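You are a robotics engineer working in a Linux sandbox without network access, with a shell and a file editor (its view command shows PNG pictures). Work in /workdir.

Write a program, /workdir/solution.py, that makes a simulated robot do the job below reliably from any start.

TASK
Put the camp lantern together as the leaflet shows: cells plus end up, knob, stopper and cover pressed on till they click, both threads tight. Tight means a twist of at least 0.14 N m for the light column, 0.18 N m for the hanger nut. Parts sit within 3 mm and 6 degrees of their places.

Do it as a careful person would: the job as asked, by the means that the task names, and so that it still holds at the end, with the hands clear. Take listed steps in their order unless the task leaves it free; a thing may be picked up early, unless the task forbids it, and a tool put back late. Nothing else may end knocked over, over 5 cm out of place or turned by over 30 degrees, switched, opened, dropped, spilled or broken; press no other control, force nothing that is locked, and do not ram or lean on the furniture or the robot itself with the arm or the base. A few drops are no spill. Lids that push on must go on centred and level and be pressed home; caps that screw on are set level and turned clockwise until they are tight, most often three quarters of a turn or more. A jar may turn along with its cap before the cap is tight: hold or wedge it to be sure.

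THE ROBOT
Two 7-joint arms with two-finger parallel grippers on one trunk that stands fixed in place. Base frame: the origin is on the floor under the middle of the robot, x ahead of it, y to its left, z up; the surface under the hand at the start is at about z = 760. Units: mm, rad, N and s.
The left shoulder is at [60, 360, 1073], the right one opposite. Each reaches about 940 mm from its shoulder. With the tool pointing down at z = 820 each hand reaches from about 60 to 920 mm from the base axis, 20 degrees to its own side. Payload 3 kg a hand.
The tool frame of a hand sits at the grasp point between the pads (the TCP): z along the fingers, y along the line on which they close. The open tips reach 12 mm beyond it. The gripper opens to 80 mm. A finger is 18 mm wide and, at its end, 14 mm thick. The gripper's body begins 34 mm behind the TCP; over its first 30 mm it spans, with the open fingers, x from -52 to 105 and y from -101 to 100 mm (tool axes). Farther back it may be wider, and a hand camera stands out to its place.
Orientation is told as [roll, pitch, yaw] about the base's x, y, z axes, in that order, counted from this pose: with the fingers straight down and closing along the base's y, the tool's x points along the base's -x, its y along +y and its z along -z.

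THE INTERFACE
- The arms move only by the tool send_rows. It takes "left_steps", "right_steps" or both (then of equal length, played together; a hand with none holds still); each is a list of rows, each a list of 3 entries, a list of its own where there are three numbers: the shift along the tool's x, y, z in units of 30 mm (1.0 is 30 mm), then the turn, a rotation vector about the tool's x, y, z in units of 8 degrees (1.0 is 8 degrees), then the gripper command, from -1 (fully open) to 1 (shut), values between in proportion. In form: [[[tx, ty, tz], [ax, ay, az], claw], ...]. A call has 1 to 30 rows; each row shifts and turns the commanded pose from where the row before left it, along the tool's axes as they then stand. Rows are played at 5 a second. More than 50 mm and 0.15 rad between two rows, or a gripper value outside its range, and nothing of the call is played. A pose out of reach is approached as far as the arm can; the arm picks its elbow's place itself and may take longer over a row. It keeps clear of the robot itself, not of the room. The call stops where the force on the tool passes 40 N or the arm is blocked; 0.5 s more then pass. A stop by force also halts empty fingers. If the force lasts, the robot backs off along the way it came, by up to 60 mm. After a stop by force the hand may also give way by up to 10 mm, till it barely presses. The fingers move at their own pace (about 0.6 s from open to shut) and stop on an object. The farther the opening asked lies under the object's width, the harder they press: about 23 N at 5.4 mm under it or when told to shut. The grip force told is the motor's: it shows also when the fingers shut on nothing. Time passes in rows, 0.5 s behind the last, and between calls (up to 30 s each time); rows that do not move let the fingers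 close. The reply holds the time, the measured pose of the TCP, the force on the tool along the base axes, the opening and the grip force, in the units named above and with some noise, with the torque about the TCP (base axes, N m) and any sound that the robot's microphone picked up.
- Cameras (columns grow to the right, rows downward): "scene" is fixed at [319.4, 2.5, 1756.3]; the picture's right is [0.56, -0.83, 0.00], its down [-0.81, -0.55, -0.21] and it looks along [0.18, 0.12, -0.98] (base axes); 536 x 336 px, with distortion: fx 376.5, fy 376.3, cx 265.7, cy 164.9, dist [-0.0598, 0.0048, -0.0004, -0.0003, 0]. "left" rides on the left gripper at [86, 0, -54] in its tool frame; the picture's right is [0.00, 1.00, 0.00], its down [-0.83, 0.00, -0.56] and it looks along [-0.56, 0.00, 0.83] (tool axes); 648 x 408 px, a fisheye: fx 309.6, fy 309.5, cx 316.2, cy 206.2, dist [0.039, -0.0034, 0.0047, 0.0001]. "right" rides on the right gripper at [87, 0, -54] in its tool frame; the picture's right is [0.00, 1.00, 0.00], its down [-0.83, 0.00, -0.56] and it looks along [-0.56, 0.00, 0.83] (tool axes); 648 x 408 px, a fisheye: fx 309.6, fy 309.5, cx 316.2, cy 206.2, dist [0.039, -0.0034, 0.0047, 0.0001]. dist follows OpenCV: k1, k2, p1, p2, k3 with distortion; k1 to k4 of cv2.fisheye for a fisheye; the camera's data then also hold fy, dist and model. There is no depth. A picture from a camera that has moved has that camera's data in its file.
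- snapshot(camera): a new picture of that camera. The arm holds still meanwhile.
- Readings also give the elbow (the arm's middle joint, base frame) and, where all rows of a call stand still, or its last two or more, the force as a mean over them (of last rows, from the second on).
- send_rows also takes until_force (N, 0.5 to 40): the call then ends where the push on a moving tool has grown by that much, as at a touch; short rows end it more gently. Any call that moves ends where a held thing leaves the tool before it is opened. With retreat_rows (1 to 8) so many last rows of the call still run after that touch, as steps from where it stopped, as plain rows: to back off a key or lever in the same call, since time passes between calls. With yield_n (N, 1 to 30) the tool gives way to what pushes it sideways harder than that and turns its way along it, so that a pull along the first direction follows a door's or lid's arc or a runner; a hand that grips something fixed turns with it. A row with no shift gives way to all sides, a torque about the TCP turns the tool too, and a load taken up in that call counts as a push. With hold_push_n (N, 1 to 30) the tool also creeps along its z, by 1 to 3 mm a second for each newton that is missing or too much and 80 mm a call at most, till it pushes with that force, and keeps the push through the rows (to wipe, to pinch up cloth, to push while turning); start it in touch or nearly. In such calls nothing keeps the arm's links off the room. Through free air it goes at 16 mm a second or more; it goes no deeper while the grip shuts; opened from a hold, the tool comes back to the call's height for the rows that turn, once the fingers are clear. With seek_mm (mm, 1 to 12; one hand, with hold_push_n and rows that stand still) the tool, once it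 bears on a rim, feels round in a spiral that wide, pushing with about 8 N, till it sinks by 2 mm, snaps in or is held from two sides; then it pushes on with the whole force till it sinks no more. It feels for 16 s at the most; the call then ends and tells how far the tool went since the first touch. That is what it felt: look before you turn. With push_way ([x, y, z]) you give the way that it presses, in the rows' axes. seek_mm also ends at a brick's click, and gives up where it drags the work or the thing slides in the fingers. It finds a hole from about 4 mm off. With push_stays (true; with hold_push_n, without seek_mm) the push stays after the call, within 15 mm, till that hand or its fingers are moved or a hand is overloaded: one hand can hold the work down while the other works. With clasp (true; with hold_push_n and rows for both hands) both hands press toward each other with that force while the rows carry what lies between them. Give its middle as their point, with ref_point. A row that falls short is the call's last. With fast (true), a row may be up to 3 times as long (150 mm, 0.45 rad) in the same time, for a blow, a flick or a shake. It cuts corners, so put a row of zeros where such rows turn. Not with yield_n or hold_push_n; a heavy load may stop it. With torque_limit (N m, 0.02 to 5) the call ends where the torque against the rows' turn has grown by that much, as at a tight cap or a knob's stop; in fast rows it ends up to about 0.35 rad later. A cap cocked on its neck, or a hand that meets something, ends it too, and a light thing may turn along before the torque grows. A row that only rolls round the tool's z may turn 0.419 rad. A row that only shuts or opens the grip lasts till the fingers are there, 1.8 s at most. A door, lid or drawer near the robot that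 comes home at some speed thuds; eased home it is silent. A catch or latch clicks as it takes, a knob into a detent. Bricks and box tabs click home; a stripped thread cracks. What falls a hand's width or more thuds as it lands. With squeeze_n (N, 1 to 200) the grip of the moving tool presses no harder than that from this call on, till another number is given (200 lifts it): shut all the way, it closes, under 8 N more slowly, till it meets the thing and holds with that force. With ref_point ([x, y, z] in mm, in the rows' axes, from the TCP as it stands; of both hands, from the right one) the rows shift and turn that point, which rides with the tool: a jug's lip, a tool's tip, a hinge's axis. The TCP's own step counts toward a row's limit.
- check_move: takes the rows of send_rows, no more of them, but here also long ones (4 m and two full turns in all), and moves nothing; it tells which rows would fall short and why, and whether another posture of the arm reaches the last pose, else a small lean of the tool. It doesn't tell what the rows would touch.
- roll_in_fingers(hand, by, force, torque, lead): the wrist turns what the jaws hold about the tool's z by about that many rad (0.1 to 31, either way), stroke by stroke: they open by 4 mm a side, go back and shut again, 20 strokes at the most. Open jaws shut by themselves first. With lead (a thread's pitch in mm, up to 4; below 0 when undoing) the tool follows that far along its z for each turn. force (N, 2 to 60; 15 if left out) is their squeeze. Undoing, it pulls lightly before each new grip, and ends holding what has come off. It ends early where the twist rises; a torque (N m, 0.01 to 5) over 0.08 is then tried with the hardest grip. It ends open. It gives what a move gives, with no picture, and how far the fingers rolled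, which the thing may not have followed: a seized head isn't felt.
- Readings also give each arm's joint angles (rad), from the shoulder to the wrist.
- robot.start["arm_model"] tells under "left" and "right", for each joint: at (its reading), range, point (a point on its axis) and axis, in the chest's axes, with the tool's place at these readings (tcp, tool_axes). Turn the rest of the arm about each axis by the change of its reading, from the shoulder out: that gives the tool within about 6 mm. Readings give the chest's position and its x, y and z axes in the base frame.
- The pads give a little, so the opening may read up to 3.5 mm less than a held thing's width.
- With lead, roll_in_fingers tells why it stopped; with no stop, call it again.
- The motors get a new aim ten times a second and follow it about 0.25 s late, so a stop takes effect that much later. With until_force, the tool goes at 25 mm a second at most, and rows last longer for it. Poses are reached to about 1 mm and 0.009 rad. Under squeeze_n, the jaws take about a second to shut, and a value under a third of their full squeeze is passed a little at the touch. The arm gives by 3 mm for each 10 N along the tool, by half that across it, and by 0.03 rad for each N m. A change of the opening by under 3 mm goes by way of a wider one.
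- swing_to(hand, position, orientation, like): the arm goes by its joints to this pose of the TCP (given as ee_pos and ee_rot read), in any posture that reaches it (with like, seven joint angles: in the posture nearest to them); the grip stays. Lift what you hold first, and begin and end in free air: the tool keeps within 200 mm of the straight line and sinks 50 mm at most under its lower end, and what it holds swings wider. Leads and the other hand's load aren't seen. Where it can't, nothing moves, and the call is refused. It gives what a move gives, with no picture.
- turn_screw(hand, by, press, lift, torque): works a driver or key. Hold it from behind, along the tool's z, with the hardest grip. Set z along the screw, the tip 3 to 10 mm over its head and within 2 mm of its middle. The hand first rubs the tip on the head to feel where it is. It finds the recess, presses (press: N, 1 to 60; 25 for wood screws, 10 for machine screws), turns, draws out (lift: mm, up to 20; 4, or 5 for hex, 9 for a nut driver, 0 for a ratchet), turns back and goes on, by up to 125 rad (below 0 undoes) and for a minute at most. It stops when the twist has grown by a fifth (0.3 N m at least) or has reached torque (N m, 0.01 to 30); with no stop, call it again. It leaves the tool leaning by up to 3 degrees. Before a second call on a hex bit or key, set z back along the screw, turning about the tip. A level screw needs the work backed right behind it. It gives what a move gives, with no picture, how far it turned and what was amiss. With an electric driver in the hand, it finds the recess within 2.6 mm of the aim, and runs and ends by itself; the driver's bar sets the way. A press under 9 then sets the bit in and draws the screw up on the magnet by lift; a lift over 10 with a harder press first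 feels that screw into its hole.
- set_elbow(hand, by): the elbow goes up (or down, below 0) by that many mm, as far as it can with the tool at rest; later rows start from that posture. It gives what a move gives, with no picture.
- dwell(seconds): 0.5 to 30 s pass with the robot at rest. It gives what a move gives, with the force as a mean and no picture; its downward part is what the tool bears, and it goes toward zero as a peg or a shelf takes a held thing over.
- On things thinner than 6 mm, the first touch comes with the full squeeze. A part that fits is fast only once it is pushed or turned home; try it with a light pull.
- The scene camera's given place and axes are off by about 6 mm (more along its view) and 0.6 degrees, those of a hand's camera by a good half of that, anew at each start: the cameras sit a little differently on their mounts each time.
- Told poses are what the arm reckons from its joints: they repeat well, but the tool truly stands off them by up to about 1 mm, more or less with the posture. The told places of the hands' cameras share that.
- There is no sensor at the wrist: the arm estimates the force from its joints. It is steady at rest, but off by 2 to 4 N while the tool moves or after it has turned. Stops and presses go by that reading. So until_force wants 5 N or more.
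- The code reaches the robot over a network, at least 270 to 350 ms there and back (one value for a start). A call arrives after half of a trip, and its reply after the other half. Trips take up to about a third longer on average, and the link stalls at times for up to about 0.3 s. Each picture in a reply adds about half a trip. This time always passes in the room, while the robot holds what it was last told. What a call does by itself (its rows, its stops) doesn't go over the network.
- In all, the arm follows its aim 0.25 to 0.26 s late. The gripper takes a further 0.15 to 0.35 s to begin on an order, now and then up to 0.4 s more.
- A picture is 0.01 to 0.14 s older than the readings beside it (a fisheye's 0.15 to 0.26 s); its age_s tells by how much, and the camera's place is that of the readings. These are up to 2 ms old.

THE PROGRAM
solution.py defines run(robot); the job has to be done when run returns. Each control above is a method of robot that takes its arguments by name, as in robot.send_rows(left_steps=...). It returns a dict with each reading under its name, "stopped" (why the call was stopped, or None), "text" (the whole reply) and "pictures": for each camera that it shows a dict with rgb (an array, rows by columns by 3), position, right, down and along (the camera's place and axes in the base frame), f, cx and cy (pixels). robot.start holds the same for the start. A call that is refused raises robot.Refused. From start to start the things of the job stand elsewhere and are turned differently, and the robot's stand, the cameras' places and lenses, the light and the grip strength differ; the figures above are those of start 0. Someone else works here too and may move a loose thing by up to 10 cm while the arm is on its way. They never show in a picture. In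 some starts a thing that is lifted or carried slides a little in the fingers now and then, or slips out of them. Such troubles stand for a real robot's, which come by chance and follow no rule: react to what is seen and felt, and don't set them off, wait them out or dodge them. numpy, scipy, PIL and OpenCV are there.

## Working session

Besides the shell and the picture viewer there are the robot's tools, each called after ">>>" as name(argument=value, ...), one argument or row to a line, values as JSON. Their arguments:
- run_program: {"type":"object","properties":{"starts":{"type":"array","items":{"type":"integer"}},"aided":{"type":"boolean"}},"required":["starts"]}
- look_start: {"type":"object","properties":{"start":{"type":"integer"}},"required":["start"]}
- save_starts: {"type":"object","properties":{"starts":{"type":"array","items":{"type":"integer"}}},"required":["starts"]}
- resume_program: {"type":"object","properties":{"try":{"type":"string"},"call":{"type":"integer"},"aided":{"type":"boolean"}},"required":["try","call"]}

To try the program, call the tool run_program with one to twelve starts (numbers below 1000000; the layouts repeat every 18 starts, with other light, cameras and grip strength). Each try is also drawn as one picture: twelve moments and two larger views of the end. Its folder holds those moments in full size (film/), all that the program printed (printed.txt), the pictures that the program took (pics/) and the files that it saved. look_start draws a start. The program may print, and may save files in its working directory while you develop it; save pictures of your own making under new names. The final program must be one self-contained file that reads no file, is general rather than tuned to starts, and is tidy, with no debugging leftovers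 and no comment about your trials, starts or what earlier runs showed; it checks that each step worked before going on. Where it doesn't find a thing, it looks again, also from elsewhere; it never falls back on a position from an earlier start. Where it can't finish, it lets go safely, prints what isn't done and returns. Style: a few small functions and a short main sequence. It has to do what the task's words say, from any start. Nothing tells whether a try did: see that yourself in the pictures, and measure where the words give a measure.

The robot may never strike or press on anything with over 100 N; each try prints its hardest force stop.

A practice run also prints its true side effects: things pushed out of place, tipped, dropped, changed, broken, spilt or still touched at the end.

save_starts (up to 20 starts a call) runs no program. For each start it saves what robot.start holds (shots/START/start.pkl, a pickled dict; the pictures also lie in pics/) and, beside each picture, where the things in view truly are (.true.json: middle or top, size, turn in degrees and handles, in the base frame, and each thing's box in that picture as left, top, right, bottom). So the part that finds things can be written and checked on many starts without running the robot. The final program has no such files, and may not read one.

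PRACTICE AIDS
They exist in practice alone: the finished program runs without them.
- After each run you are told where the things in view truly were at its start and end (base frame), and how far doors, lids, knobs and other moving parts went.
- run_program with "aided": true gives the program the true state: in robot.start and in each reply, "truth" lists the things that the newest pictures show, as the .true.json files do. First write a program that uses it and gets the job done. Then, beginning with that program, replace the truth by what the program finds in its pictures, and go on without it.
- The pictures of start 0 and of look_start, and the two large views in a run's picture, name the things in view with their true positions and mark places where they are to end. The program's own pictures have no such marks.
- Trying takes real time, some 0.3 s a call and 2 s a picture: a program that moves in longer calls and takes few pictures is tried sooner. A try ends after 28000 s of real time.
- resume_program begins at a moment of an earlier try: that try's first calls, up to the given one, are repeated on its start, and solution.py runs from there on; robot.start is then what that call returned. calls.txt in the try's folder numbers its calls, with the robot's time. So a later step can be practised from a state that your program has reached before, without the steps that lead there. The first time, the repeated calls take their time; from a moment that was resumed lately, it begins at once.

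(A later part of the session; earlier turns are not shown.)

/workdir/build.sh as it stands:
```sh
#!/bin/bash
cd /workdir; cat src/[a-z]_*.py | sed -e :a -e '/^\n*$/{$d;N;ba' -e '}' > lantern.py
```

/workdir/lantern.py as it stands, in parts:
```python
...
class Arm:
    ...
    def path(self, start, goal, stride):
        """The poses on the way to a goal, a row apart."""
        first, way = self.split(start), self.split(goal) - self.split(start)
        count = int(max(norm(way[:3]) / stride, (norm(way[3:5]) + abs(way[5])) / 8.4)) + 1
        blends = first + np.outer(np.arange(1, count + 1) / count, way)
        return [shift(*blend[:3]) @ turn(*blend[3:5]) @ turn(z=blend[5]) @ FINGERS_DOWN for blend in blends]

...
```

```bash
cd /workdir && cat src/a_head.py src/b_shapes.py src/c_view.py src/d_arm.py
```

```text
"""Put the camp lantern together as its leaflet shows.

The hand cameras find each part and fit a solid model to its edges. Grasps are chosen so
that the hand clears everything around, every part is measured again in the fingers above
its place, and every step is checked by feel and by sight before the next one begins.
Lengths are in mm, angles in degrees, poses are 4 x 4 matrices in the robot's base frame.
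"""
import re
from collections import namedtuple
from contextlib import suppress
from functools import lru_cache
from itertools import product

import cv2
import numpy as np
from numpy.linalg import inv, norm
from scipy import ndimage
from scipy.spatial.transform import Rotation


class Trouble(Exception):
    """A step did not work out."""


# ---------------------------------------------------------------- poses

UP = np.array([0.0, 0.0, 1.0])


def shift(x=0.0, y=0.0, z=0.0):
    pose = np.eye(4)
    pose[:3, 3] = x, y, z
    return pose


def turn(x=0.0, y=0.0, z=0.0):
    """The pose that is turned by this rotation vector."""
    pose = np.eye(4)
    pose[:3, :3] = Rotation.from_rotvec([x, y, z], degrees=True).as_matrix()
    return pose


def nudge(step):
    """The pose for a step of three shifts and three turns."""
    return shift(*step[:3]) @ turn(*step[3:])


def step_of(pose):
    return np.r_[pose[:3, 3], Rotation.from_matrix(pose[:3, :3]).as_rotvec(degrees=True)]


def apply(pose, points):
    """Points carried by a pose, or by each of a stack of poses."""
    moved = np.asarray(points, float) @ np.swapaxes(pose[..., :3, :3], -1, -2)
    return moved + (pose[:3, 3] if pose.ndim == 2 else pose[:, None, :3, 3])


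def place_of(pose):
    return pose[..., :3, 3].copy()


def unit(vectors):
    return vectors / (norm(vectors, axis=-1, keepdims=True) + 1e-9)


def bearing(vector):
    return np.degrees(np.arctan2(vector[..., 1], vector[..., 0]))


def wrap(angle, period=360.0):
    return (angle + period / 2) % period - period / 2


def lean_of(pose):
    """The angle between the z axis of a pose and the vertical."""
    return np.degrees(np.arccos(np.clip(pose[..., 2, 2], -1, 1)))


FINGERS_DOWN = turn(y=180)


# ---------------------------------------------------------------- shapes

# An upright prism: middle x, y, half sides a, b, corner radius r, from z0 to z1, edges rounded by e.
Solid = namedtuple("Solid", "x y a b r z0 z1 e")
# Solids; rims: further outlines in their top faces, such as holes; bulk: room taken by what has no fixed outline.
Shape = namedtuple("Shape", "solids rims bulk", defaults=[(), ()])
CORNERS = ((1, 1), (-1, 1), (-1, -1), (1, -1))


def disc(r, z0, z1=None, x=0.0, y=0.0, e=0.0):
    return Solid(x, y, r, r, r, z0, z0 if z1 is None else z1, e)


def box(a, b, z0, z1=None, x=0.0, y=0.0, r=0.2, e=0.0):
    return Solid(x, y, a, b, r, z0, z0 if z1 is None else z1, e)


WELLS = [(21.0 * i, 21.0 * j) for i, j in CORNERS]
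ROD_HOLES = [(33.0 * i, 33.0 * j) for i, j in CORNERS]
PIN, SLOT = (-22.0, -63.0), (22.0, -63.0)

SHAPES = {
    "base": Shape((box(46, 46, 0, 30, r=4), box(42.2, 42.2, 30, 38, r=2.3, e=1), box(42, 16, 0, 22, y=-62),
                   disc(2.6, 22, 31, *PIN)),
                  (*(disc(9.75, 38, 38, *at) for at in WELLS), box(6.4, 3.85, 22, 22, *SLOT))),
    "knob": Shape((disc(10, 0, 14.5, e=0.2),), (disc(8.5, 16),)),
    "stopper": Shape((box(5.8, 3.1, 0, 7.3), box(9.9, 7, 7.3, 21, r=2, e=1.6))),
    "cell": Shape((disc(9.1, 0, 65, e=1),), (disc(7.2, 65),)),
    "cover": Shape((box(46, 46, 0, 58, r=4.5, e=0.7), disc(24.5, 58, 71.8, e=1)),
                   (disc(9, 71.8), *(disc(5.2, 58, 58, *at) for at in ROD_HOLES))),
    "column": Shape((disc(8, 0, 7.5), disc(13.3, 7.5, 22, e=1.5), disc(10, 22, 66), disc(3.8, 66, 93.5))),
    "globe": Shape((disc(28.5, 0, 74),), (disc(25.2, 74),)),
    "rod": Shape((disc(5, 0, 85, e=0.5),)),
    "roof": Shape((box(46, 46, 0, 12.7, r=4.3, e=0.3), disc(16.7, 12.7, 25, e=0.3)), (disc(4.4, 25),)),
    "nut": Shape((disc(14, 0, 15, e=0.9),), (), (disc(11, 15, 34),)),
}

BEIGE, TEAL, PURPLE, RED, ORANGE = (165, 145, 115), (48, 98, 90), (105, 55, 125), (200, 78, 62), (230, 129, 56)
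WHITE, CREAM, GREY, STEEL, DARK = (230, 220, 205), (172, 154, 112), (168, 158, 145), (120, 104, 75), (63, 58, 50)
# Heights at which a part can be held (the best first), its width there, the angle after which it looks the same,
# and some points in it with the colours that show there.
Kind = namedtuple("Kind", "grips width period spots")
KINDS = {
    "cover": Kind((72,), 49, 90, {(0, 0, 10): TEAL}),
    "base": Kind((), 92, 360, {(0, -70, 14): TEAL}),
    "roof": Kind((29,), 33.4, 90, {(0, 0, 5): TEAL}),
    "globe": Kind((72, 55, 37), 57, 15, {}),
    "cell": Kind((58, 45, 30, 15), 18.2, 15, {(0, 0, z): PURPLE for z in (40, 25, 8, 52)} | {(0, 0, 65): WHITE}),
    "stopper": Kind((21, 14), 19.8, 180, {(0, 0, 14): RED}),
    "knob": Kind((20, 10), 20, 15, {(0, 0, 8): ORANGE}),
    "column": Kind((63, 50, 35), 20, 15, {(0, 0, 45): CREAM, (0, 0, 85): GREY}),
    "nut": Kind((18.5, 9), 28, 15, {(0, 0, 6): DARK, (0, 0, 31): GREY}),
    "rod": Kind((79, 62, 42), 10, 15, {(0, 0, 50): STEEL, (0, 0, 85): WHITE}),
}

# Where a part sits in the lantern, how far above that it meets its guide, and what holds it.
Step = namedtuple("Step", "name seat guide hold")
LEAFLET = (
    Step("knob", shift(*PIN, 22), 9, "click"),
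    Step("stopper", shift(*SLOT, 14.7), 7.3, "click"),
    *(Step("cell", shift(*well, 6), 32, "weight") for well in WELLS),
    Step("cover", shift(z=30), 8, "click"),
    Step("column", shift(z=94.3), 7.5, "thread"),
    Step("globe", shift(z=88), 14, "weight"),
    *(Step("rod", shift(*hole, 76), 12, "weight") for hole in ROD_HOLES),
    Step("roof", shift(z=154), 34, "weight"),
    Step("nut", shift(z=179), 9, "thread"),
)


def lantern_shape(steps):
    """The base with the parts of these steps in their seats."""
    fields = [list(field) for field in SHAPES["base"]]
    for step in steps:
        x, y, z = place_of(step.seat)
        for field, solids in zip(fields, SHAPES[step.name]):
            field += [s._replace(x=s.x + x, y=s.y + y, z0=s.z0 + z, z1=s.z1 + z) for s in solids]
    return Shape(*map(tuple, fields))


def height_of(shape):
    return max(solid.z1 for solid in shape.solids)


def gripper(opening):
    """The fingers and the body of a hand, in its tool frame."""
    half = opening / 2
    fingers = [solid for side in (-1, 1) for solid in (
        box(9.2, 7.5, -7, 12, y=side * (half + 7.5)),
        box(10, 6.5, -15, -7, y=side * (half + 14)),
        box(11, 8.5, -34, -15, y=side * (half + 18)))]
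    return (*fingers, box(21, 103, -112, -34))


CAMERA = np.array([86.0, 0.0, -54.0])
CAMERAS_AND_WRIST = (box(12, 16, -86, -45, x=-43), box(21, 13, -88, -49, x=92), box(30, 6, -104, -72, x=50),
                     disc(48, -260, -104))


@lru_cache(maxsize=None)
def outline(solid, gap):
    """Points about a gap apart round the cross-section of a solid, and their outward normals."""
    core = np.array(CORNERS + CORNERS[:1]) * [solid.a - solid.r, solid.b - solid.r]
    points, angles = [], []
    for k in range(4):
        count = round(solid.r * np.pi / 2 / min(gap, 0.3 * solid.r + 0.6))
        angles += [90 * (k + (i + 0.5) / count) for i in range(count)]
        points += [core[k]] * count
        count = int(np.ceil(norm(core[k + 1] - core[k]) / gap))
        angles += [90 * (k + 1)] * count
        points += [core[k] + (core[k + 1] - core[k]) * (i + 0.5) / count for i in range(count)]
    normals = np.c_[np.cos(np.radians(angles)), np.sin(np.radians(angles)), np.zeros(len(angles))]
    return np.c_[np.array(points) + [solid.x, solid.y], normals[:, 2]] + solid.r * normals, normals


def hull(solid):
    """Points round the bottom and the top of a solid."""
    return np.vstack([outline(solid, 9.0)[0] + z * UP for z in (solid.z0, solid.z1)])


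def hull_of(shape):
    return np.vstack([hull(solid) for solid in shape.solids + shape.bulk])


@lru_cache(maxsize=None)
def hand_points(opening):
    """Points on a hand, in its tool frame, with a little room to spare round all but the fingers."""
    *fingers, body = gripper(opening)
    bulky = [s._replace(a=s.a + 2, b=s.b + 2, z1=s.z1 + 3) for s in (body, *CAMERAS_AND_WRIST)]
    points = []
    for s in fingers + bulky:
        points += [outline(s, 10.0)[0] + z * UP for z in np.arange(s.z1, max(s.z0, s.z1 - 80), -25)]
        points += [outline(s._replace(a=s.a - inset, b=s.b - inset, r=max(s.r - inset, 0.2)), 10.0)[0] + s.z1 * UP
                   for inset in range(9, int(min(s.a, s.b)), 9)]
    return np.vstack(points)


FACETS = np.r_[[[np.cos(a), np.sin(a), 0] for a in np.arange(12) * np.pi / 12], [UP]]


def screened(solids, eye, points, grow=0.0):
    """Which points lie behind one of the solids, as seen from the eye."""
    along = (points - eye) @ FACETS.T
    along[np.abs(along) < 1e-9] = 1e-9
    hidden = np.zeros(len(points), bool)
    for s in solids:
        half = np.abs(FACETS[:, :2]) @ [s.a - s.r, s.b - s.r] + s.r + grow
        half[-1] = (s.z1 - s.z0) / 2 + grow
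        middle = FACETS @ ([s.x, s.y, (s.z0 + s.z1) / 2] - eye)
        near, far = (middle - half) / along, (middle + half) / along
        enter, leave = np.minimum(near, far).max(1), np.maximum(near, far).min(1)
        hidden |= (enter < leave) & (enter < 1) & (leave > 0)
    return hidden


def edges(shape, eye, gap=2.0):
    """Points on those edges of a shape that face the eye, and the way each edge runs."""
    points, ways = [], []
    for solid in shape.solids + shape.rims:
        ring, normals = outline(solid, gap)
        for z, side in {solid.z0: -1, solid.z1: 1}.items():
            sight = eye - ring - z * UP
            out, over = (sight * normals).sum(1), side * sight[:, 2]
            slant = np.where(out * over < 0, np.arctan2(abs(out), abs(over)), np.pi / 4)[:, None]
            inset = (1 - np.cos(slant)) * normals + (1 - np.sin(slant)) * side * UP
            facing = (out > 0) | (over > 0)
            points.append((ring + z * UP - solid.e * inset)[facing])
            ways.append(np.cross(UP, normals)[facing])
        heights = np.arange(solid.z0 + gap / 2, solid.z1, gap)
        core = np.array(CORNERS) * [solid.a - solid.r, solid.b - solid.r] + [solid.x, solid.y]
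        to_core = (core - eye[:2]) @ [1, 1j]
        for side in (-1, 1) if len(heights) and abs(to_core).min() > solid.r * 1.2 else ():
            graze = to_core * np.exp(1j * side * np.arcsin(solid.r / abs(to_core)))
            k = np.argmax(side * np.angle(graze * to_core.mean().conjugate()))
            touch = side * 1j * solid.r * graze[k] / abs(graze[k])
            points.append(np.r_[core[k] + [touch.real, touch.imag], 0] + heights[:, None] * UP)
            ways.append(np.tile(UP, (len(heights), 1)))
    points, ways = np.vstack(points), np.vstack(ways)
    seen = ~screened(shape.solids, eye, points, -0.4 - max(solid.e for solid in shape.solids) / 2)
    return points[seen], ways[seen]


def depth_in(solids, points):
    """How deep points lie in the solids; outside of them, minus their distance."""
    depth = np.full(points.shape[:-1], -np.inf)
    for s in solids:
        dx, dy = np.abs(points[..., 0] - s.x) - s.a + s.r, np.abs(points[..., 1] - s.y) - s.b + s.r
        side = np.hypot(np.maximum(dx, 0), np.maximum(dy, 0)) + np.minimum(np.maximum(dx, dy), 0) - s.r
        top = np.maximum(s.z0 - points[..., 2], points[..., 2] - s.z1)
        outside = np.hypot(np.maximum(side, 0), np.maximum(top, 0)) + np.minimum(np.maximum(side, top), 0)
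        depth = np.maximum(depth, -outside)
    return depth


# ---------------------------------------------------------------- pictures and model fitting

class View:
    """A hand camera's picture. `mount` corrects the told pose of the camera; `screens` are
    pairs of solids and their pose, the things in the hand's own way."""

    def __init__(self, picture, mount, screens):
        self.rgb = picture["rgb"].astype(np.float32)
        axes = np.transpose([picture["right"], picture["down"], picture["along"]])
        self.told = shift(*picture["position"]) @ turn(*Rotation.from_matrix(axes).as_rotvec(degrees=True))
        self.focal, self.centre = np.array([picture["f"], picture["fy"]]), np.array([picture["cx"], picture["cy"]])
        self.lens = np.r_[picture["dist"][3::-1], 1.0]
        self.mount, self.screens = mount, screens

    @property
    def pose(self):
        return self.told @ self.mount

    def pixels(self, local):
        """Where points given in the camera's own frame show."""
        radius = np.hypot(local[..., 0], local[..., 1]) + 1e-9
        angle = np.arctan2(radius, local[..., 2])
        return local[..., :2] * (angle * np.polyval(self.lens, angle ** 2) / radius)[..., None] * self.focal + self.centre

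    def project(self, points):
        return self.pixels(apply(inv(self.pose), points))

    def inside(self, pixels, border=4):
        within = (pixels > border) & (pixels < np.array(self.rgb.shape[1::-1]) - border)
        return within.all(-1) & (norm((pixels - self.centre) / self.focal, axis=-1) < 1.05)

    def shows(self, points, screens=()):
        seen = self.inside(self.project(points))
        for solids, pose in (*self.screens, *screens):
            back = inv(pose)
            seen[seen] = ~screened(solids, apply(back, place_of(self.pose)), apply(back, points[seen]), 1.0)
        return seen


def sample(image, pixels):
    """An image's values at a 2-D array of pixel positions."""
    return cv2.remap(image, pixels.astype(np.float32), None, cv2.INTER_LINEAR, borderMode=cv2.BORDER_REPLICATE)


# Edge points of a model, their pixels, the normals there and the edge strength along these.
Marks = namedtuple("Marks", "view points pixels normals offsets strength")
Fit = namedtuple("Fit", "pose support")


def mark_edges(view, shape, pose, reach, screens=()):
    """Read the picture across each visible edge of a shape, up to `reach` pixels to either side."""
    points, ways = edges(shape, apply(inv(pose), place_of(view.pose)))
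    pixels = view.project(apply(pose, points))
    runs = view.project(apply(pose, points + 0.1 * ways)) - pixels
    seen = view.shows(apply(pose, points), screens) & (norm(runs, axis=1) > 0.02)
    points, pixels, runs = points[seen], pixels[seen], unit(runs[seen])
    normals = runs[:, ::-1] * [1, -1]
    offsets = np.arange(-np.ceil(reach) - 1, np.ceil(reach) + 1.1, 0.5)
    if not seen.any():
        return Marks(view, points, pixels, normals, offsets[1:-1], np.zeros((0, len(offsets) - 2)))
    lines = pixels[:, None] + normals[:, None] * offsets[:, None]
    colours = sum(sample(view.rgb, lines + side * runs[:, None]) for side in (-1, 0, 1)) / 3
    slopes = ndimage.gaussian_filter1d(colours[:, 2:] - colours[:, :-2], 1.0, axis=1)
    return Marks(view, points, pixels, normals, offsets[1:-1], norm(slopes, axis=2))


def nearest_edges(marks, reach):
    """Offset and weight of the likeliest edge along each normal."""
    g = marks.strength
    peaks = (g[:, 1:-1] >= g[:, 2:]) & (g[:, 1:-1] > g[:, :-2])
    appeal = peaks * np.sqrt(g[:, 1:-1]) * np.exp(-0.5 * (marks.offsets[1:-1] / (0.7 * reach)) ** 2)
    rows, best = np.arange(len(g)), appeal.argmax(1) + 1
    before, top, after = g[rows, best - 1], g[rows, best], g[rows, best + 1]
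    offset = marks.offsets[best] + np.clip(0.25 * (before - after) / np.minimum(before - 2 * top + after, -1e-6), -1, 1)
    return offset, peaks.any(1) * top ** 2 / (top ** 2 + 7.0 ** 2)


def drift(marks, pose, axes):
    """How far each mark moves along its normal for a small step of the shape in these axes."""
    steps = [axes @ nudge(0.05 * step) @ inv(axes) @ pose for step in np.eye(7, 6)]
    moved = marks.view.project(np.array([apply(step, marks.points) for step in steps]))
    return ((moved[:6] - moved[6]) * marks.normals).sum(-1).T / 0.05


def salience(marks):
    """How much the edge at each offset stands out from those near it."""
    gain = marks.strength / (marks.strength + 12)
    return ndimage.maximum_filter1d(gain, 3, axis=1) - ndimage.uniform_filter1d(gain, 25, axis=1)


def evidence(shape, pose, views, screens=()):
    """How plainly the views show the shape at this pose: about 0 if it is not there, 0.2 or more if it is."""
    gains = [salience(mark_edges(view, shape, pose, 6, screens)) for view in views]
    gains = np.concatenate([gain[:, gain.shape[1] // 2] for gain in gains])
    return gains.sum() / (len(gains) + 20)


def search(shape, pose, views, axes, steps, screens=()):
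    """Of the given small steps, take the one that lays the shape's edges best on those seen."""
    score = -1e-6 * norm(steps, axis=1)
    for view in views:
        moves = drift(mark_edges(view, shape, pose, 0, screens), pose, axes) @ steps.T
        if len(moves):
            marks = mark_edges(view, shape, pose, np.abs(moves).max() + 6, screens)
            score += np.take_along_axis(salience(marks), np.rint(2 * (moves - marks.offsets[0])).astype(int), 1).sum(0)
    return axes @ nudge(steps[score.argmax()]) @ inv(axes) @ pose


def grid(*spans, pitch=1.0):
    """All steps within these spans of the six degrees of freedom."""
    return np.array(list(product(*(np.arange(-(s // pitch), s // pitch + 1) * pitch for s in spans))))


def support_of(weight, misfit):
    """The share of a model's edge points that lie on edges of the picture. A few points alone count for little."""
    return np.sum(weight * (np.abs(misfit) < 1.2)) / max(len(weight), 60)


def refine(shape, pose, views, axes, spread, screens=()):
    """Fit the pose to the edges nearby. `spread` tells, in `axes`, how far off it may be."""
    expected, stiffness = pose, np.diag(1 / np.square(spread, dtype=float))
    for reach in (4, 3, 2, 2):
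        marks = [mark_edges(view, shape, pose, reach, screens) for view in views]
        slope = np.vstack([drift(m, pose, axes) for m in marks])
        offset, weight = np.hstack([nearest_edges(m, reach) for m in marks])
        away, step = step_of(inv(axes) @ pose @ inv(expected) @ axes), np.zeros(6)
        for _ in range(5):
            trust = 0.5 * weight / (1 + ((offset - slope @ step) / (0.3 * reach)) ** 2)
            step = np.linalg.solve(slope.T * trust @ slope + stiffness, slope.T * trust @ offset - stiffness @ away)
        pose = axes @ nudge(step) @ inv(axes) @ pose
    return Fit(pose, support_of(weight, offset - slope @ step))


def refit(shape, pose, views, axes, spread, screens, *grids):
    """Refine a pose, unless a step from one of the grids, the likeliest first, leads to a clearly better fit."""
    best = refine(shape, pose, views, axes, spread, screens)
    for steps in grids:
        far = refine(shape, search(shape, pose, views, axes, steps, screens), views, axes, spread, screens)
        best = far if far.support > best.support + 0.07 else best
    return best


def fit_mount(shape, pose, views):
    """Adjust the mount that these views of one thing share, along with the thing's pose."""
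    mount, stiffness = views[0].mount, np.diag(1 / np.square([4, 4, 8, 0.5, 0.5, 0.5] + [1e3] * 6))
    alone = [search(shape, pose, [view], pose, grid(9, 9, 15, 0, 0, 3, pitch=1.5)) for view in views]
    alone = [refine(shape, own, [view], own, [5, 5, 5, 3, 3, 3]).pose for view, own in zip(views, alone)]
    for reach in (2, 4, 3, 2, 2):
        marks = [mark_edges(view, shape, own, reach) for view, own in zip(views, alone)]
        slope = np.vstack([np.c_[-drift(m, pose, m.view.pose), drift(m, pose, pose)] for m in marks])
        offset, weight = np.hstack([nearest_edges(m, reach) for m in marks])
        offset += np.hstack([((m.pixels - m.view.project(apply(pose, m.points))) * m.normals).sum(1) for m in marks])
        away, step = np.r_[step_of(mount), np.zeros(6)], np.zeros(12)
        for slack in (30, 10, 3, 1, 0.5, 0.3, 0.3):
            trust = 0.2 * weight / (1 + ((offset - slope @ step) / (slack * reach)) ** 2)
            step = np.linalg.solve(slope.T * trust @ slope + stiffness, slope.T * trust @ offset - stiffness @ away)
        mount[:] = mount @ nudge(step[:6])
        pose = pose @ nudge(step[6:])
        alone = [pose] * len(views)
    return Fit(pose, support_of(weight, offset - slope @ step))
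# ---------------------------------------------------------------- the arms

FULL_GRIP = 200


class Arm:
    """An arm with its hand and its camera. `part` is what it holds, `held` the pose of that in the tool frame."""

    def __init__(self, robot, side, sounds):
        self.robot, self.side, self.sounds, self.sign = robot, side, sounds, {"left": 1, "right": -1}[side]
        self.shoulder = np.array([60.0, 360.0 * self.sign, 1073.0])
        self.rest = shift(330, 560 * self.sign, 1100) @ FINGERS_DOWN
        self.mount, self.calibrated, self.failed = np.eye(4), False, []
        self.claw, self.part, self.held = -1.0, None, None
        self.note(robot.start)

    def note(self, reply):
        def reading(name):
            return reply[f"{self.side}_{name}"]
        angles = Rotation.from_euler("xyz", reading("ee_rot")).as_rotvec(degrees=True)
        self.pose = shift(*reading("ee_pos")) @ turn(*angles) @ FINGERS_DOWN
        self.width, self.push, self.twist = reading("width"), reading("ft_force")[2], reading("ft_torque")[2]
        self.wrist = self.sign * (np.degrees(reading("joint angles")[6]) + 45)
        self.halted = bool(reply["stopped"]) or "out of reach" in reply["text"]
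        self.sounds += re.findall("snap|pop", str(reply.get("heard")))

    def easy_heading(self, place):
        """The heading of the tool at which the wrist is in the middle of its range."""
        return bearing(place - self.shoulder) - 45 * self.sign

    def roll(self, pose):
        """How far the wrist is turned from the middle of its range."""
        return wrap(heading_of(pose) - self.easy_heading(place_of(pose)))

    def split(self, pose):
        """A pose as six numbers that can be blended: place, lean, and heading within the wrist's range."""
        lean = unit(np.cross(-UP, pose[:3, 2])) * lean_of(pose @ FINGERS_DOWN)
        return np.r_[place_of(pose), lean[:2], self.easy_heading(place_of(pose)) + self.roll(pose)]

    def strain(self, pose):
        """How near a pose is to the limits of arm and wrist: 0 is easy, 1 is out of reach."""
        x, y, z = (inv(pose) @ np.r_[self.shoulder, 1]).T[:3]
        stretch = np.hypot(np.hypot(x, y) - 88, z + 207)
        across = -self.sign * pose[..., 1, 3] / 380
        return np.max([(stretch - 600) / 112, (abs(self.roll(pose)) - 90) / 60, across], 0).clip(0)

    def effort(self, *poses):
        """The cost of reaching all these poses: more near one that has failed, infinite out of reach."""
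        strain = np.max([self.strain(pose) for pose in poses], 0)
        misses = sum(norm((poses[0] - failed)[..., :3, :] * [60, 60, 60, 1], axis=(-2, -1)) < 30 for failed in self.failed)
        return np.where(strain < 0.93, 4 * strain ** 3 + 5 * misses, np.inf)

    def path(self, start, goal, stride):
        """The poses on the way to a goal, a row apart."""
        first, way = self.split(start), self.split(goal) - self.split(start)
        count = int(max(norm(way[:3]) / stride, (norm(way[3:5]) + abs(way[5])) / 8.4)) + 1
        blends = first + np.outer(np.arange(1, count + 1) / count, way)
        return [shift(*blend[:3]) @ turn(*blend[3:5]) @ turn(z=blend[5]) @ FINGERS_DOWN for blend in blends]

    def play(self, steps, **options):
        """Play steps in the tool frame as rows, in as many calls as it takes. False if they were stopped."""
        rows = [[(step[:3] / 30).tolist(), (step[3:] / 8).tolist(), self.claw] for step in steps]
        for first in range(0, len(rows), 30):
            try:
                self.note(self.robot.send_rows(**{self.side + "_steps": rows[first:first + 30]}, **options))
            except self.robot.Refused as refusal:
                raise Trouble(f"a move was refused: {refusal}") from refusal
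            if self.part and self.claw > 0.9 and self.width < 0.55 * KINDS[self.part.name].width - 2:
                name, self.part = self.part.name, None
                raise Trouble(f"the {name} is not in the fingers")
            if self.halted:
                return False
        return True

    def feel(self, goal, force, stride=5.0):
        """Move toward a goal till the push grows by a force. True if it got there untouched."""
        poses = [self.pose] + self.path(self.pose, goal, stride)
        return self.play([step_of(inv(here) @ there) for here, there in zip(poses, poses[1:])], until_force=force)

    def move(self, *goals, stride=48.0):
        """Move through free air."""
        poses = [self.pose]
        for goal in goals:
            poses += self.path(poses[-1], goal, stride)
        if not self.play([step_of(inv(here) @ there) for here, there in zip(poses, poses[1:])]):
            self.failed.append(goals[-1])
            raise Trouble(f"the {self.side} hand was stopped on its way")

    def rise(self, height, stride=30.0):
        self.move(shift(z=height) @ self.pose, stride=stride)

    def spin(self, angle, pace=23.5):
        """Turn clockwise about the tool's own axis, by so many degrees a row."""
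        count = int(abs(angle) / pace) + 1
        self.play([np.array([0, 0, 0, 0, 0, angle / count])] * count)

    def stand(self, count=1, **options):
        self.play([np.zeros(6)] * count, **options)

    def open(self, width):
        self.claw = 1 - min(width, 80) / 40
        self.stand()

    def shut(self, force=FULL_GRIP):
        self.claw = 1.0
        self.stand(3, squeeze_n=force)

    def look(self):
        picture = self.robot.snapshot(camera=self.side)["pictures"][self.side]
        return View(picture, self.mount, [(gripper(self.width), self.pose)])


def heading_of(tool):
    m = tool @ FINGERS_DOWN
    return np.degrees(np.arctan2(m[..., 1, 0] - m[..., 0, 1], m[..., 0, 0] + m[..., 1, 1]))


def sight(point, heading, pitch, distance):
    """The pose of the tool from which its camera looks at a point."""
    return shift(*point) @ turn(z=heading) @ turn(y=pitch) @ FINGERS_DOWN @ shift(*np.array([0.56, 0, -0.83]) * distance - CAMERA)
```

```bash
cd /workdir && ./build.sh && cat > solution.py <<'E'
import sys; sys.path.insert(0,'/workdir')
from wrap import run
E
cat src/e_scan.py src/f_plan.py
```

```text
# ---------------------------------------------------------------- finding things

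TABLE, MAT = 760.0, 766.0
ORIGIN, CELLS, CELL = np.array([216.0, -564.0]), (528, 752), 1.5


def floor_plan(z, coarse=1):
    """The middles of the cells of a grid over the bench, at a height."""
    x, y = (ORIGIN[k] + (np.arange(CELLS[k] // coarse) + 0.5) * CELL * coarse for k in (0, 1))
    return np.dstack([*np.meshgrid(x, y, indexing="ij"), np.full((len(x), len(y)), z)])


def cell_of(points):
    return tuple(((points[..., k] - ORIGIN[k]) / CELL).astype(np.int32).clip(0, CELLS[k] - 1) for k in (0, 1))


def grown(image, margin):
    size = 2 * round(margin / CELL) + 1
    return cv2.dilate(image, cv2.getStructuringElement(cv2.MORPH_ELLIPSE, (size, size)))


def distance_from(mask):
    return CELL * cv2.distanceTransform((~mask).astype(np.uint8), cv2.DIST_L2, 5)


class Part:
    def __init__(self, name, shape, pose):
        self.name, self.shape, self.pose = name, shape, pose

    @property
    def middle(self):
        return apply(self.pose, height_of(self.shape) / 2 * UP)

    @property
    def upright(self):
        return lean_of(self.pose) < 30


def screens_of(parts):
    return [(part.shape.solids, part.pose) for part in parts]


def heights_of(parts):
    """The top of the parts over each cell."""
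    heights = np.zeros(CELLS, np.float32)
    for corners in sorted((apply(p.pose, hull(s)) for p in parts for s in p.shape.solids + p.shape.bulk),
                          key=lambda corners: corners[:, 2].max()):
        cv2.fillConvexPoly(heights, cv2.convexHull(np.transpose(cell_of(corners)[::-1]).copy()), corners[:, 2].max())
    return heights


def resting(shape, tip):
    """The pose of a shape, tipped this way, that rests on z = 0 with its middle over the origin."""
    pose = tip @ shift(z=-height_of(shape) / 2)
    return shift(z=-apply(pose, hull_of(shape._replace(bulk=())))[:, 2].min()) @ pose


def attitudes(name, shape, upright):
    """The ways in which a part can stand, or else lie, on a level surface."""
    period = KINDS[name].period
    if upright:
        tips, spins = [np.eye(4)], np.arange(0, period, 15 if period == 15 else 5)
    else:
        tips, spins = [turn(y=90)] + [turn(x=90), turn(x=180)] * (period > 15), np.arange(0, 360, 10)
    tips = [resting(shape, tip) for tip in tips]
    return [turn(z=spin) @ tip for tip in tips for spin in spins if abs(tip[2, 2]) < 0.5 or spin < period]


def locate(part, views, screens, span):
    """Move a part's pose to where the views show it, within about a span of where it was thought to be."""
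    shape, pose, top = part.shape, part.pose, height_of(part.shape)
    leans = grid(0, 0, 0, 14, 14, 0, pitch=2)

    def axes(height):
        return shift(*apply(pose, height * UP))
    pose = search(shape, pose, views, axes(top / 2), grid(span, span, 6, 0, 0, 3, pitch=1.5), screens)
    if part.name != "base":
        pose = search(shape, pose, views, axes(top if lean_of(pose) < 45 else top / 2), leans, screens)
        pose = search(shape, pose, views, axes(top / 2), grid(3, 3, 3, 0, 0, 4), screens)
    return refine(shape, pose, views, axes(top / 2), [4, 4, 4, 4, 4, 4], screens).pose


def straightened(shape, pose):
    """A lean too small to come from standing on the mat's edge is taken for none: the part stands on mat or table.
    Of a round part that does lean, the y axis is taken to be level."""
    if np.tan(np.radians(min(lean_of(pose), 45))) > 0.75 * (MAT - TABLE) / max(2 * solid.a for solid in shape.solids):
        return pose @ turn(z=bearing(-pose[2, :2]) * all(solid.a == solid.r for solid in shape.solids))
    half = height_of(shape) / 2 * UP
    x, y, z = apply(pose, half) - half
    return shift(x, y, next((level for level in (MAT, TABLE) if abs(level - z) < 3), z)) @ turn(z=bearing(pose[:2, 0]))


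def likeness(tones, colour):
    """How like a colour these tones (logarithms of colours) are, from 0 to 1. Gloss may make them paler."""
    wanted = np.log(colour, dtype=np.float32)
    light = tones.mean(-1, keepdims=True)
    tint, hue = tones - light, wanted - wanted.mean()
    strength = (tint @ hue / (hue @ hue)).clip(0.6, 1.4)[:, None]
    return np.exp(-np.square(tint - strength * hue).sum(-1) / 0.06 - np.square(light[:, 0] - wanted.mean()) / 0.5)


class Scan:
    """Views of the bench, laid over one another at a height: what is truly at that height comes out sharp."""

    def __init__(self, views):
        self.views, self.levels, self.beige = views, {}, {}
        for view in views:
            colours, weight = self.laid(view, MAT)
            red, green, blue = (tones := np.log(colours[weight > 0.7] + 8)).T
            beige = tones[(red - blue > 0.2) & (red > green) & (red - green < 0.3) & (green > 4.2)]
            self.beige[view] = np.median(beige, 0) if len(beige) > 2000 else np.log(BEIGE, dtype=np.float32)
        labels, count = ndimage.label(ndimage.binary_opening(self.votes(())[0] > 0.5, iterations=3))
        patches = [np.argwhere(labels == k + 1) for k in range(count)]
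        patches = [patch for patch in patches if len(patch) * CELL ** 2 > 250 ** 2]
        if not patches:
            raise Trouble("the mat is not in sight")
        beyond_floor = max(patches, key=lambda patch: patch[:, 0].mean())
        corners = cv2.boxPoints(cv2.minAreaRect(beyond_floor[:, ::-1].astype(np.int32)))
        self.mat = cv2.fillConvexPoly(np.zeros(CELLS, np.uint8), np.rint(corners).astype(np.int32), 1) > 0
        self.aside = distance_from(self.mat)

    def laid(self, view, z, screens=()):
        """The colour of each cell in a view, and how well the view shows it."""
        points = floor_plan(z, 4 if screens else 8)
        shown = view.shows(points.reshape(-1, 3), screens).reshape(points.shape[:2])
        weight = ndimage.binary_erosion(shown, border_value=1) * 300 / norm(points - place_of(view.pose), axis=2)
        pixels, weight = (cv2.resize(coarse.astype(np.float32), CELLS[::-1]) for coarse in (view.project(points), weight))
        return sample(view.rgb, pixels), weight

    def votes(self, screens):
        """For each cell, the shares of the views in which it looks like the mat, and like neither mat nor table."""
        mat, other, total = 0, 0, 0.05
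        for view in self.views:
            colours, weight = self.laid(view, MAT, screens)
            tones = np.log(cv2.blur(colours, (3, 3)) + 8) - self.beige[view]
            light = tones.mean(2)
            like = (norm(tones - light[..., None], axis=2) < 0.06) & (light > -0.5) & (light < 0.25)
            mat, other, total = mat + weight * like, other + weight * (~like & (light > -0.5)), total + weight
        return mat / total, other / total

    def ground(self, parts):
        """The height of all but the parts. What is not bare is taken to be the higher, the wider it is."""
        clutter = ndimage.binary_opening(self.votes(screens_of(parts))[1] > 0.7, iterations=2)
        clutter[:self.mat.any(1).argmax()] = False
        clutter = ndimage.binary_fill_holes(clutter) & (grown(heights_of(parts), 6) == 0)
        heights = MAT + np.maximum(14, 1.3 * distance_from(~clutter))
        return np.where(clutter, heights, np.where(self.mat, MAT, TABLE)).astype(np.float32)

    def level(self, z):
        """The tone of each cell, and its edge as a complex number of twice the edge's angle."""
        z = TABLE + 3 * round((z - TABLE) / 3)
        if z not in self.levels:
            tones, edge, total = 0, 0, 1e-3
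            for view in self.views:
                colours, weight = self.laid(view, z)
                dx, dy = (cv2.Sobel(np.sqrt(colours + 4), -1, *way) for way in ((0, 1), (1, 0)))
                xx, xy, yy = (cv2.transform(square, np.ones((1, 3))) for square in (dx * dx, dx * dy, dy * dy))
                edge = edge + np.dstack([xx - yy, 2 * xy]) * (weight / (xx + yy + 12))[..., None]
                tones, total = tones + (np.log(colours + 8) - self.beige[view]) * weight[..., None], total + weight
            edge = cv2.GaussianBlur(edge / (total[..., None] + 0.5), None, 0.6)
            tones = tones / total[..., None] + np.log(BEIGE, dtype=np.float32)
            self.levels[z] = tones.reshape(-1, 3), edge.view(np.complex64).ravel()
        return self.levels[z]

    def read(self, layer, point, cells):
        """The tone (layer 0) or the edge (1) at a point, when its origin is moved over each of the cells."""
        return self.level(point[2])[layer].take(cells + int(np.rint(point[:2] / CELL) @ [CELLS[1], 1]), 0, mode="clip")

    def colour_fit(self, name, pose, cells, most=None):
        spots = list(KINDS[name].spots.items())[:most]
        fits = [likeness(self.read(0, apply(pose, spot), cells), colour) for spot, colour in spots]
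        return np.mean(fits, 0) if fits else np.full(len(cells), 0.9)

    def outline_fit(self, shape, pose, cells):
        points, ways = edges(shape, pose[2, :3] * 3e3, 5.0)
        marks = [mark for mark in zip(apply(pose, points), ways @ pose[:2, :3].T @ [1, 1j]) if mark[0][2] < MAT + 105]
        marks = marks[::len(marks) // 80 + 1]
        return sum((self.read(1, point, cells) * -np.complex64(way * way).conj()).real for point, way in marks) / len(marks)

    def guesses(self, name, shape, upright, known):
        """The likeliest poses of a part, away from the known parts."""
        rests = [shift(z=z) @ pose for pose in attitudes(name, shape, upright) for z in (TABLE, MAT)]
        free = np.flatnonzero((grown(heights_of(known), 4) == 0) & (self.aside < 200))
        score, which = np.zeros(CELLS), np.zeros(CELLS, int)
        for k, rest in enumerate(rests):
            cells = free[self.colour_fit(name, rest, free, 1) > 0.02]
            fit = self.outline_fit(shape, rest, cells) + 0.4 * self.colour_fit(name, rest, cells).clip(0, 0.7) - self.aside.flat[cells] / 1000
            better = fit > score.flat[cells]
            score.flat[cells[better]], which.flat[cells[better]] = fit[better], k
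        peaks = np.argwhere((score > 0.1) & (score == ndimage.maximum_filter(score, 9)))
        peaks = peaks[np.argsort(-score[tuple(peaks.T)])][:16]
        return [shift(*ORIGIN + (peak + 0.5) * CELL) @ rests[which[tuple(peak)]] for peak in peaks]

    def rating(self, part, screens):
        """How well edges, colours and place speak for a part: beyond doubt from about 0.35 on."""
        cell = cell_of(part.middle)
        colours = self.colour_fit(part.name, shift(*-part.middle[:2]) @ part.pose, np.array([cell[0] * CELLS[1] + cell[1]]))
        odd = self.aside[cell] / 3000 + (lean_of(part.pose) > 45) * (0.02 if KINDS[part.name].spots else 0.08)
        return evidence(part.shape, part.pose, self.views, screens) + 0.15 * colours[0] - odd

    def find(self, name, shape, count, known, may_lie, last_seen):
        """Rated candidates for the parts of a kind, best first. Where one was last seen it is likelier to be."""
        screens = screens_of(known)

        def rate(pose, bonus=0.0):
            part = Part(name, shape, locate(Part(name, shape, pose), self.views, screens, 3 + KINDS[name].width / 25))
            return self.rating(part, screens) + bonus, part

        rated = [rate(pose, 0.06) for pose in last_seen]
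        for upright in (True, False)[:1 + may_lie]:
            poses = self.guesses(name, shape, upright, known)
            others = sorted(poses[count:], key=lambda pose: -self.rating(Part(name, shape, pose), screens))
            rated += [rate(pose) for pose in poses[:count] + others[:3]]
            found = []
            for rating, part in sorted(rated, key=lambda entry: -entry[0]):
                if rating > 0.2 and all(depth_in(shape.solids, apply(inv(p.pose), part.middle)) < -4 for _, p in found):
                    found.append((rating, part))
            if len(found) >= count and found[count - 1][0] > 0.33 and name not in ("stopper", "knob"):
                break
        return found
# ---------------------------------------------------------------- choosing the moves

# The part, the arm, the tool's pose in the part's frame, the pose that the part is to get, and how awkward it all is.
Plan = namedtuple("Plan", "part arm grip goal cost")
NO_PLAN = Plan(None, None, None, None, np.inf)
MOST_LEAN = 50


class Relief:
    """The height of everything on the bench."""

    def __init__(self, ground, parts):
        heights = np.maximum(ground, heights_of(parts))
        self.grown = {margin: grown(heights, margin) for margin in (2, 7, 18)}

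    def rise(self, poses, points, margin):
        """How far points, carried by each of the poses, would have to rise to clear all within a margin."""
        points = apply(poses, points)
        return (self.grown[margin][cell_of(points)] - points[..., 2]).max(-1)

    def crowding(self, poses, opening):
        """How tight a place each of these poses is for the hand: infinite where it does not fit."""
        cost = np.where(lean_of(poses @ FINGERS_DOWN) < MOST_LEAN, 0.0, np.inf)
        for margin, room, weight in ((2, 0.4, 1e9), (7, 5, 0.2), (18, 10, 0.05)):
            fits = cost < 1e3
            cost[fits] += weight * (self.rise(poses[fits], hand_points(opening), margin) + room).clip(0, 12)
        return np.where(cost < 1e3, cost, np.inf)


def opening_for(name):
    return KINDS[name].width + (8 if name in ("knob", "stopper") else 11)


@lru_cache(maxsize=None)
def grips_of(name, upright):
    """Poses of the tool at which it can hold a part, in the part's frame, and how awkward each is."""
    kind, options = KINDS[name], []
    tilts = (0, 10, 20, 30, 40, 48) if upright else (30, 40, 48, 60, 75, 90, 105, 120, 135, 150, 180)
    for (rank, height), tilt, side in product(enumerate(kind.grips[:1 if upright else None]), tilts, (1, -1)):
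        for back in ((3.5, 7) if tilt else (0,)) if upright else (0, 5, 8, 11, 14):
            grip = shift(z=height) @ turn(y=side * tilt) @ FINGERS_DOWN @ shift(z=-back)
            points = apply(grip, hand_points(opening_for(name)))
            if (side > 0 or tilt % 180) and depth_in(SHAPES[name].solids + SHAPES[name].bulk, points).max() < -1.5:
                spins = range(0, 360, 15 if upright and name != "stopper" else 90)
                cost = tilt / 8 * upright + back / 7 + rank / 4
                options += [(turn(z=spin) @ grip, cost) for spin in spins]
                if upright:
                    break
    return tuple(map(np.array, zip(*options)))


def hover_pose(name, tool, lift):
    """From where the hand's camera sees both a held part and its place: a wide part is held aside."""
    hover = shift(z=lift) @ tool
    hover[..., :2, 3] -= 70 * unit(tool[..., :2, 0]) * (name in ("cover", "roof"))
    return hover


def choose_plan(bench, part, goals, lift, most_tilt=180, penalty=lambda tools: 0):
    """The least awkward way to take a part and bring it to one of the goals, coming from so high above."""
    relief, opening = bench.relief(but=part), opening_for(part.name)
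    grips, costs = grips_of(part.name, part.upright)
    usable = (lean_of(grips @ FINGERS_DOWN) < most_tilt + 1) & (abs((part.pose @ grips)[:, 2, 1]) < 0.3)
    grips, tools = grips[usable], part.pose @ grips[usable]
    costs = costs[usable] + relief.crowding(tools, opening)
    options = [(cost + 0.6 * (arm is not bench.working), arm, grip) for arm in bench.arms
               for grip, cost in zip(grips, costs + arm.effort(tools, shift(z=70) @ tools))]
    best, unsteady = NO_PLAN, np.where(lean_of(goals) < 45, lean_of(goals) / 6, 0)
    for cost, arm, grip in sorted(options, key=lambda option: option[0]):
        if cost >= best.cost - 0.5:
            break
        tools = goals @ grip
        total = cost + unsteady + penalty(tools) + arm.effort(tools, hover_pose(part.name, tools, lift))
        total[total < best.cost] += relief.crowding(tools[total < best.cost], opening)
        if total.min() < best.cost:
            best = Plan(part, arm, grip, goals[total.argmin()], total.min())
    return best


def lift_for(bench, step):
    """How far above its seat a part is clear of the lantern."""
    return height_of(bench.lantern.shape) + 15 - step.seat[2, 3]


def plan_fitting(bench, step):
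    """The best way to take a part for a step straight to its seat."""
    lantern, mouth = bench.lantern, apply(step.seat, (step.guide + 10) * UP)

    def blindness(tools):
        """Column and globe must not hide a rod's hole from the camera."""
        eyes = apply(inv(lantern.pose) @ tools, [CAMERA])[:, 0]
        return 12 * screened(lantern.shape.solids, mouth, eyes, 6) if step.name == "rod" else 0

    seats = np.array([lantern.pose @ step.seat @ turn(z=spin) for spin in range(0, 360, KINDS[step.name].period)])
    parts = [part for part in bench.loose if part.name == step.name and (part.upright or part.name == "rod")]
    most_tilt = 0 if step.hold == "thread" else 180
    plans = [choose_plan(bench, part, seats, lift_for(bench, step), most_tilt, blindness) for part in parts]
    return min([NO_PLAN, *plans], key=lambda plan: plan.cost)


def free_spots(bench, part, shunned):
    """A few bare places on the mat for a part, well away from other things and from the shunned points."""
    things = (np.maximum(bench.ground, heights_of(bench.parts(but=part))) > MAT + 1) | bench.racks
    radius = norm(apply(part.pose, hull_of(part.shape))[:, :2] - part.middle[:2], axis=1).max()
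    places, spots = floor_plan(MAT), []
    score = distance_from(things).clip(0, 70 + radius)
    score -= sum((170 - norm(places[..., :2] - point[:2], axis=2)).clip(0) for point in shunned) / 2
    score[distance_from(things | ~bench.mat) < radius + 15] = -np.inf
    while len(spots) < 4 and np.isfinite(score.max()):
        spots.append(places.reshape(-1, 3)[score.argmax()])
        score[norm(places - spots[-1], axis=2) < 70] = -np.inf
    return spots


def plans_aside(bench, part, shunned):
    """Ways to stand a part on a free spot, and for a fallen one also ways to lay it there."""
    tips = [np.eye(4)]
    if not part.upright and height_of(part.shape) < 30:
        tips += [turn(*lean) for lean in ((12, 0), (-12, 0), (0, 12), (0, -12))]
    groups = [[turn(z=spin) @ resting(part.shape, tip) for tip in tips for spin in range(0, 360, 45)]]
    if not part.upright:
        groups += [[pose] for pose in attitudes(part.name, part.shape, False)[::9] if lean_of(pose) < 135]
    spots = free_spots(bench, part, shunned)
    plans = [choose_plan(bench, part, np.array([shift(*spot) @ pose for spot in spots for pose in group]), 60)
             for group in groups if spots]
    return [plan for plan in plans if plan.arm]


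def look_ahead(bench, step, depth):
    """The first move of the cheapest way to a step, with up to `depth` things set elsewhere before it."""
    wanted = [part for part in bench.loose if part.name == step.name]
    best = plan_fitting(bench, step)
    best = best._replace(cost=min(best.cost, 40 if any(part.upright for part in wanted) else 80))
    busy = [place_of(bench.lantern.pose @ step.seat)] + [part.middle for part in wanted]
    for part in bench.loose if depth else ():
        if min(norm((part.middle - point)[:2]) for point in busy) < 130 + part.shape.solids[0].a:
            for aside in plans_aside(bench, part, [point for point in busy if norm(point - part.middle) > 1]):
                cost, pose = aside.cost / 2 + (7 if part.name == "rod" else 4), part.pose
                if cost < best.cost:
                    part.pose = straightened(part.shape, aside.goal)
                    cost += look_ahead(bench, step, depth - 1).cost
                    part.pose = pose
                    best = aside._replace(cost=cost) if cost < best.cost else best
    return best


def next_move(bench, step):
    """The plan for a step, or for a move that makes way for it."""
    if not any(part.name == step.name for part in bench.loose):
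        raise Trouble(f"no {step.name} is in sight")
    for depth in range(3):
        plan = look_ahead(bench, step, depth)
        if plan.cost < 9 + 15 * depth:
            break
    if not plan.arm:
        raise Trouble(f"there is no way to fit the {step.name}")
    return plan


# The tool's pose in the base's frame, with the edges of both fingertips sunk into the two wells of one side.
HOOKS = [turn(z=side) @ shift(-24.5, 0, 34.5) @ turn(y=-25) @ shift(9, 0, 12) @ turn(z=flip) @ FINGERS_DOWN
         for side in range(0, 360, 90) for flip in (0, 180)]
HOOK_OPENING = 27.5


def site_cost(bench, pose):
    """How awkward the work will be with the base at this pose."""
    relief = Relief(bench.ground, [Part("base", bench.lantern.shape, pose), *bench.loose])
    cost = sum(max(0, 125 - norm((part.middle - place_of(pose))[:2])) / 15 for part in bench.loose if part.name == "rod")
    for step in LEAFLET[:2]:
        grips, costs = grips_of(step.name, True)
        tools = pose @ step.seat @ grips
        costs = costs + relief.crowding(tools, opening_for(step.name))
        cost += min(12, *((costs + arm.effort(tools)).min() for arm in bench.arms))
    top = place_of(pose) + 250 * UP
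    return cost + min(30, *(3 * arm.effort(shift(*top) @ turn(z=arm.easy_heading(top)) @ FINGERS_DOWN) for arm in bench.arms))


def plan_drawing(bench):
    """A way to draw the base over bare mat to a place where the work is much easier, if there is one."""
    base, bottom = bench.lantern, hull_of(bench.lantern.shape) * [1, 1, 0]
    things = (np.maximum(bench.ground, heights_of(bench.loose)) > MAT + 1) | bench.racks
    room, relief = distance_from(things), bench.relief(but=base)
    needed = min(room[cell_of(apply(base.pose, bottom))].min() - 2, 12)
    best = NO_PLAN._replace(cost=site_cost(bench, base.pose) - 3)
    for x, y, spin in product((-50, -90, -130), (0, -35, 35), (0, -25, 25)):
        way = np.array([shift(x * share, y * share) @ base.pose @ turn(z=spin * share) for share in np.linspace(0, 1, 9)])
        clear = room[cell_of(apply(way, bottom))].min(1)
        if clear.min() >= needed and clear[-1] > 12 and bench.mat[cell_of(apply(way[-1], bottom))].all():
            site = site_cost(bench, way[-1]) + abs(y) / 70 + abs(spin) / 30
            for hook, arm in product(HOOKS, bench.arms) if site < best.cost else ():
                slant = abs(wrap(bearing(-(way @ hook)[:, :2, 2]) - bearing(np.array([x, y])))).max()
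                cost = site + (arm.effort(way @ hook) + relief.crowding(way @ hook, HOOK_OPENING)).max() / 2 + slant / 45
                if slant < 55 and np.ptp(arm.roll(way @ hook)) < 90 and cost < best.cost:
                    best = Plan(base, arm, hook, way[-1], cost)
    return best
```

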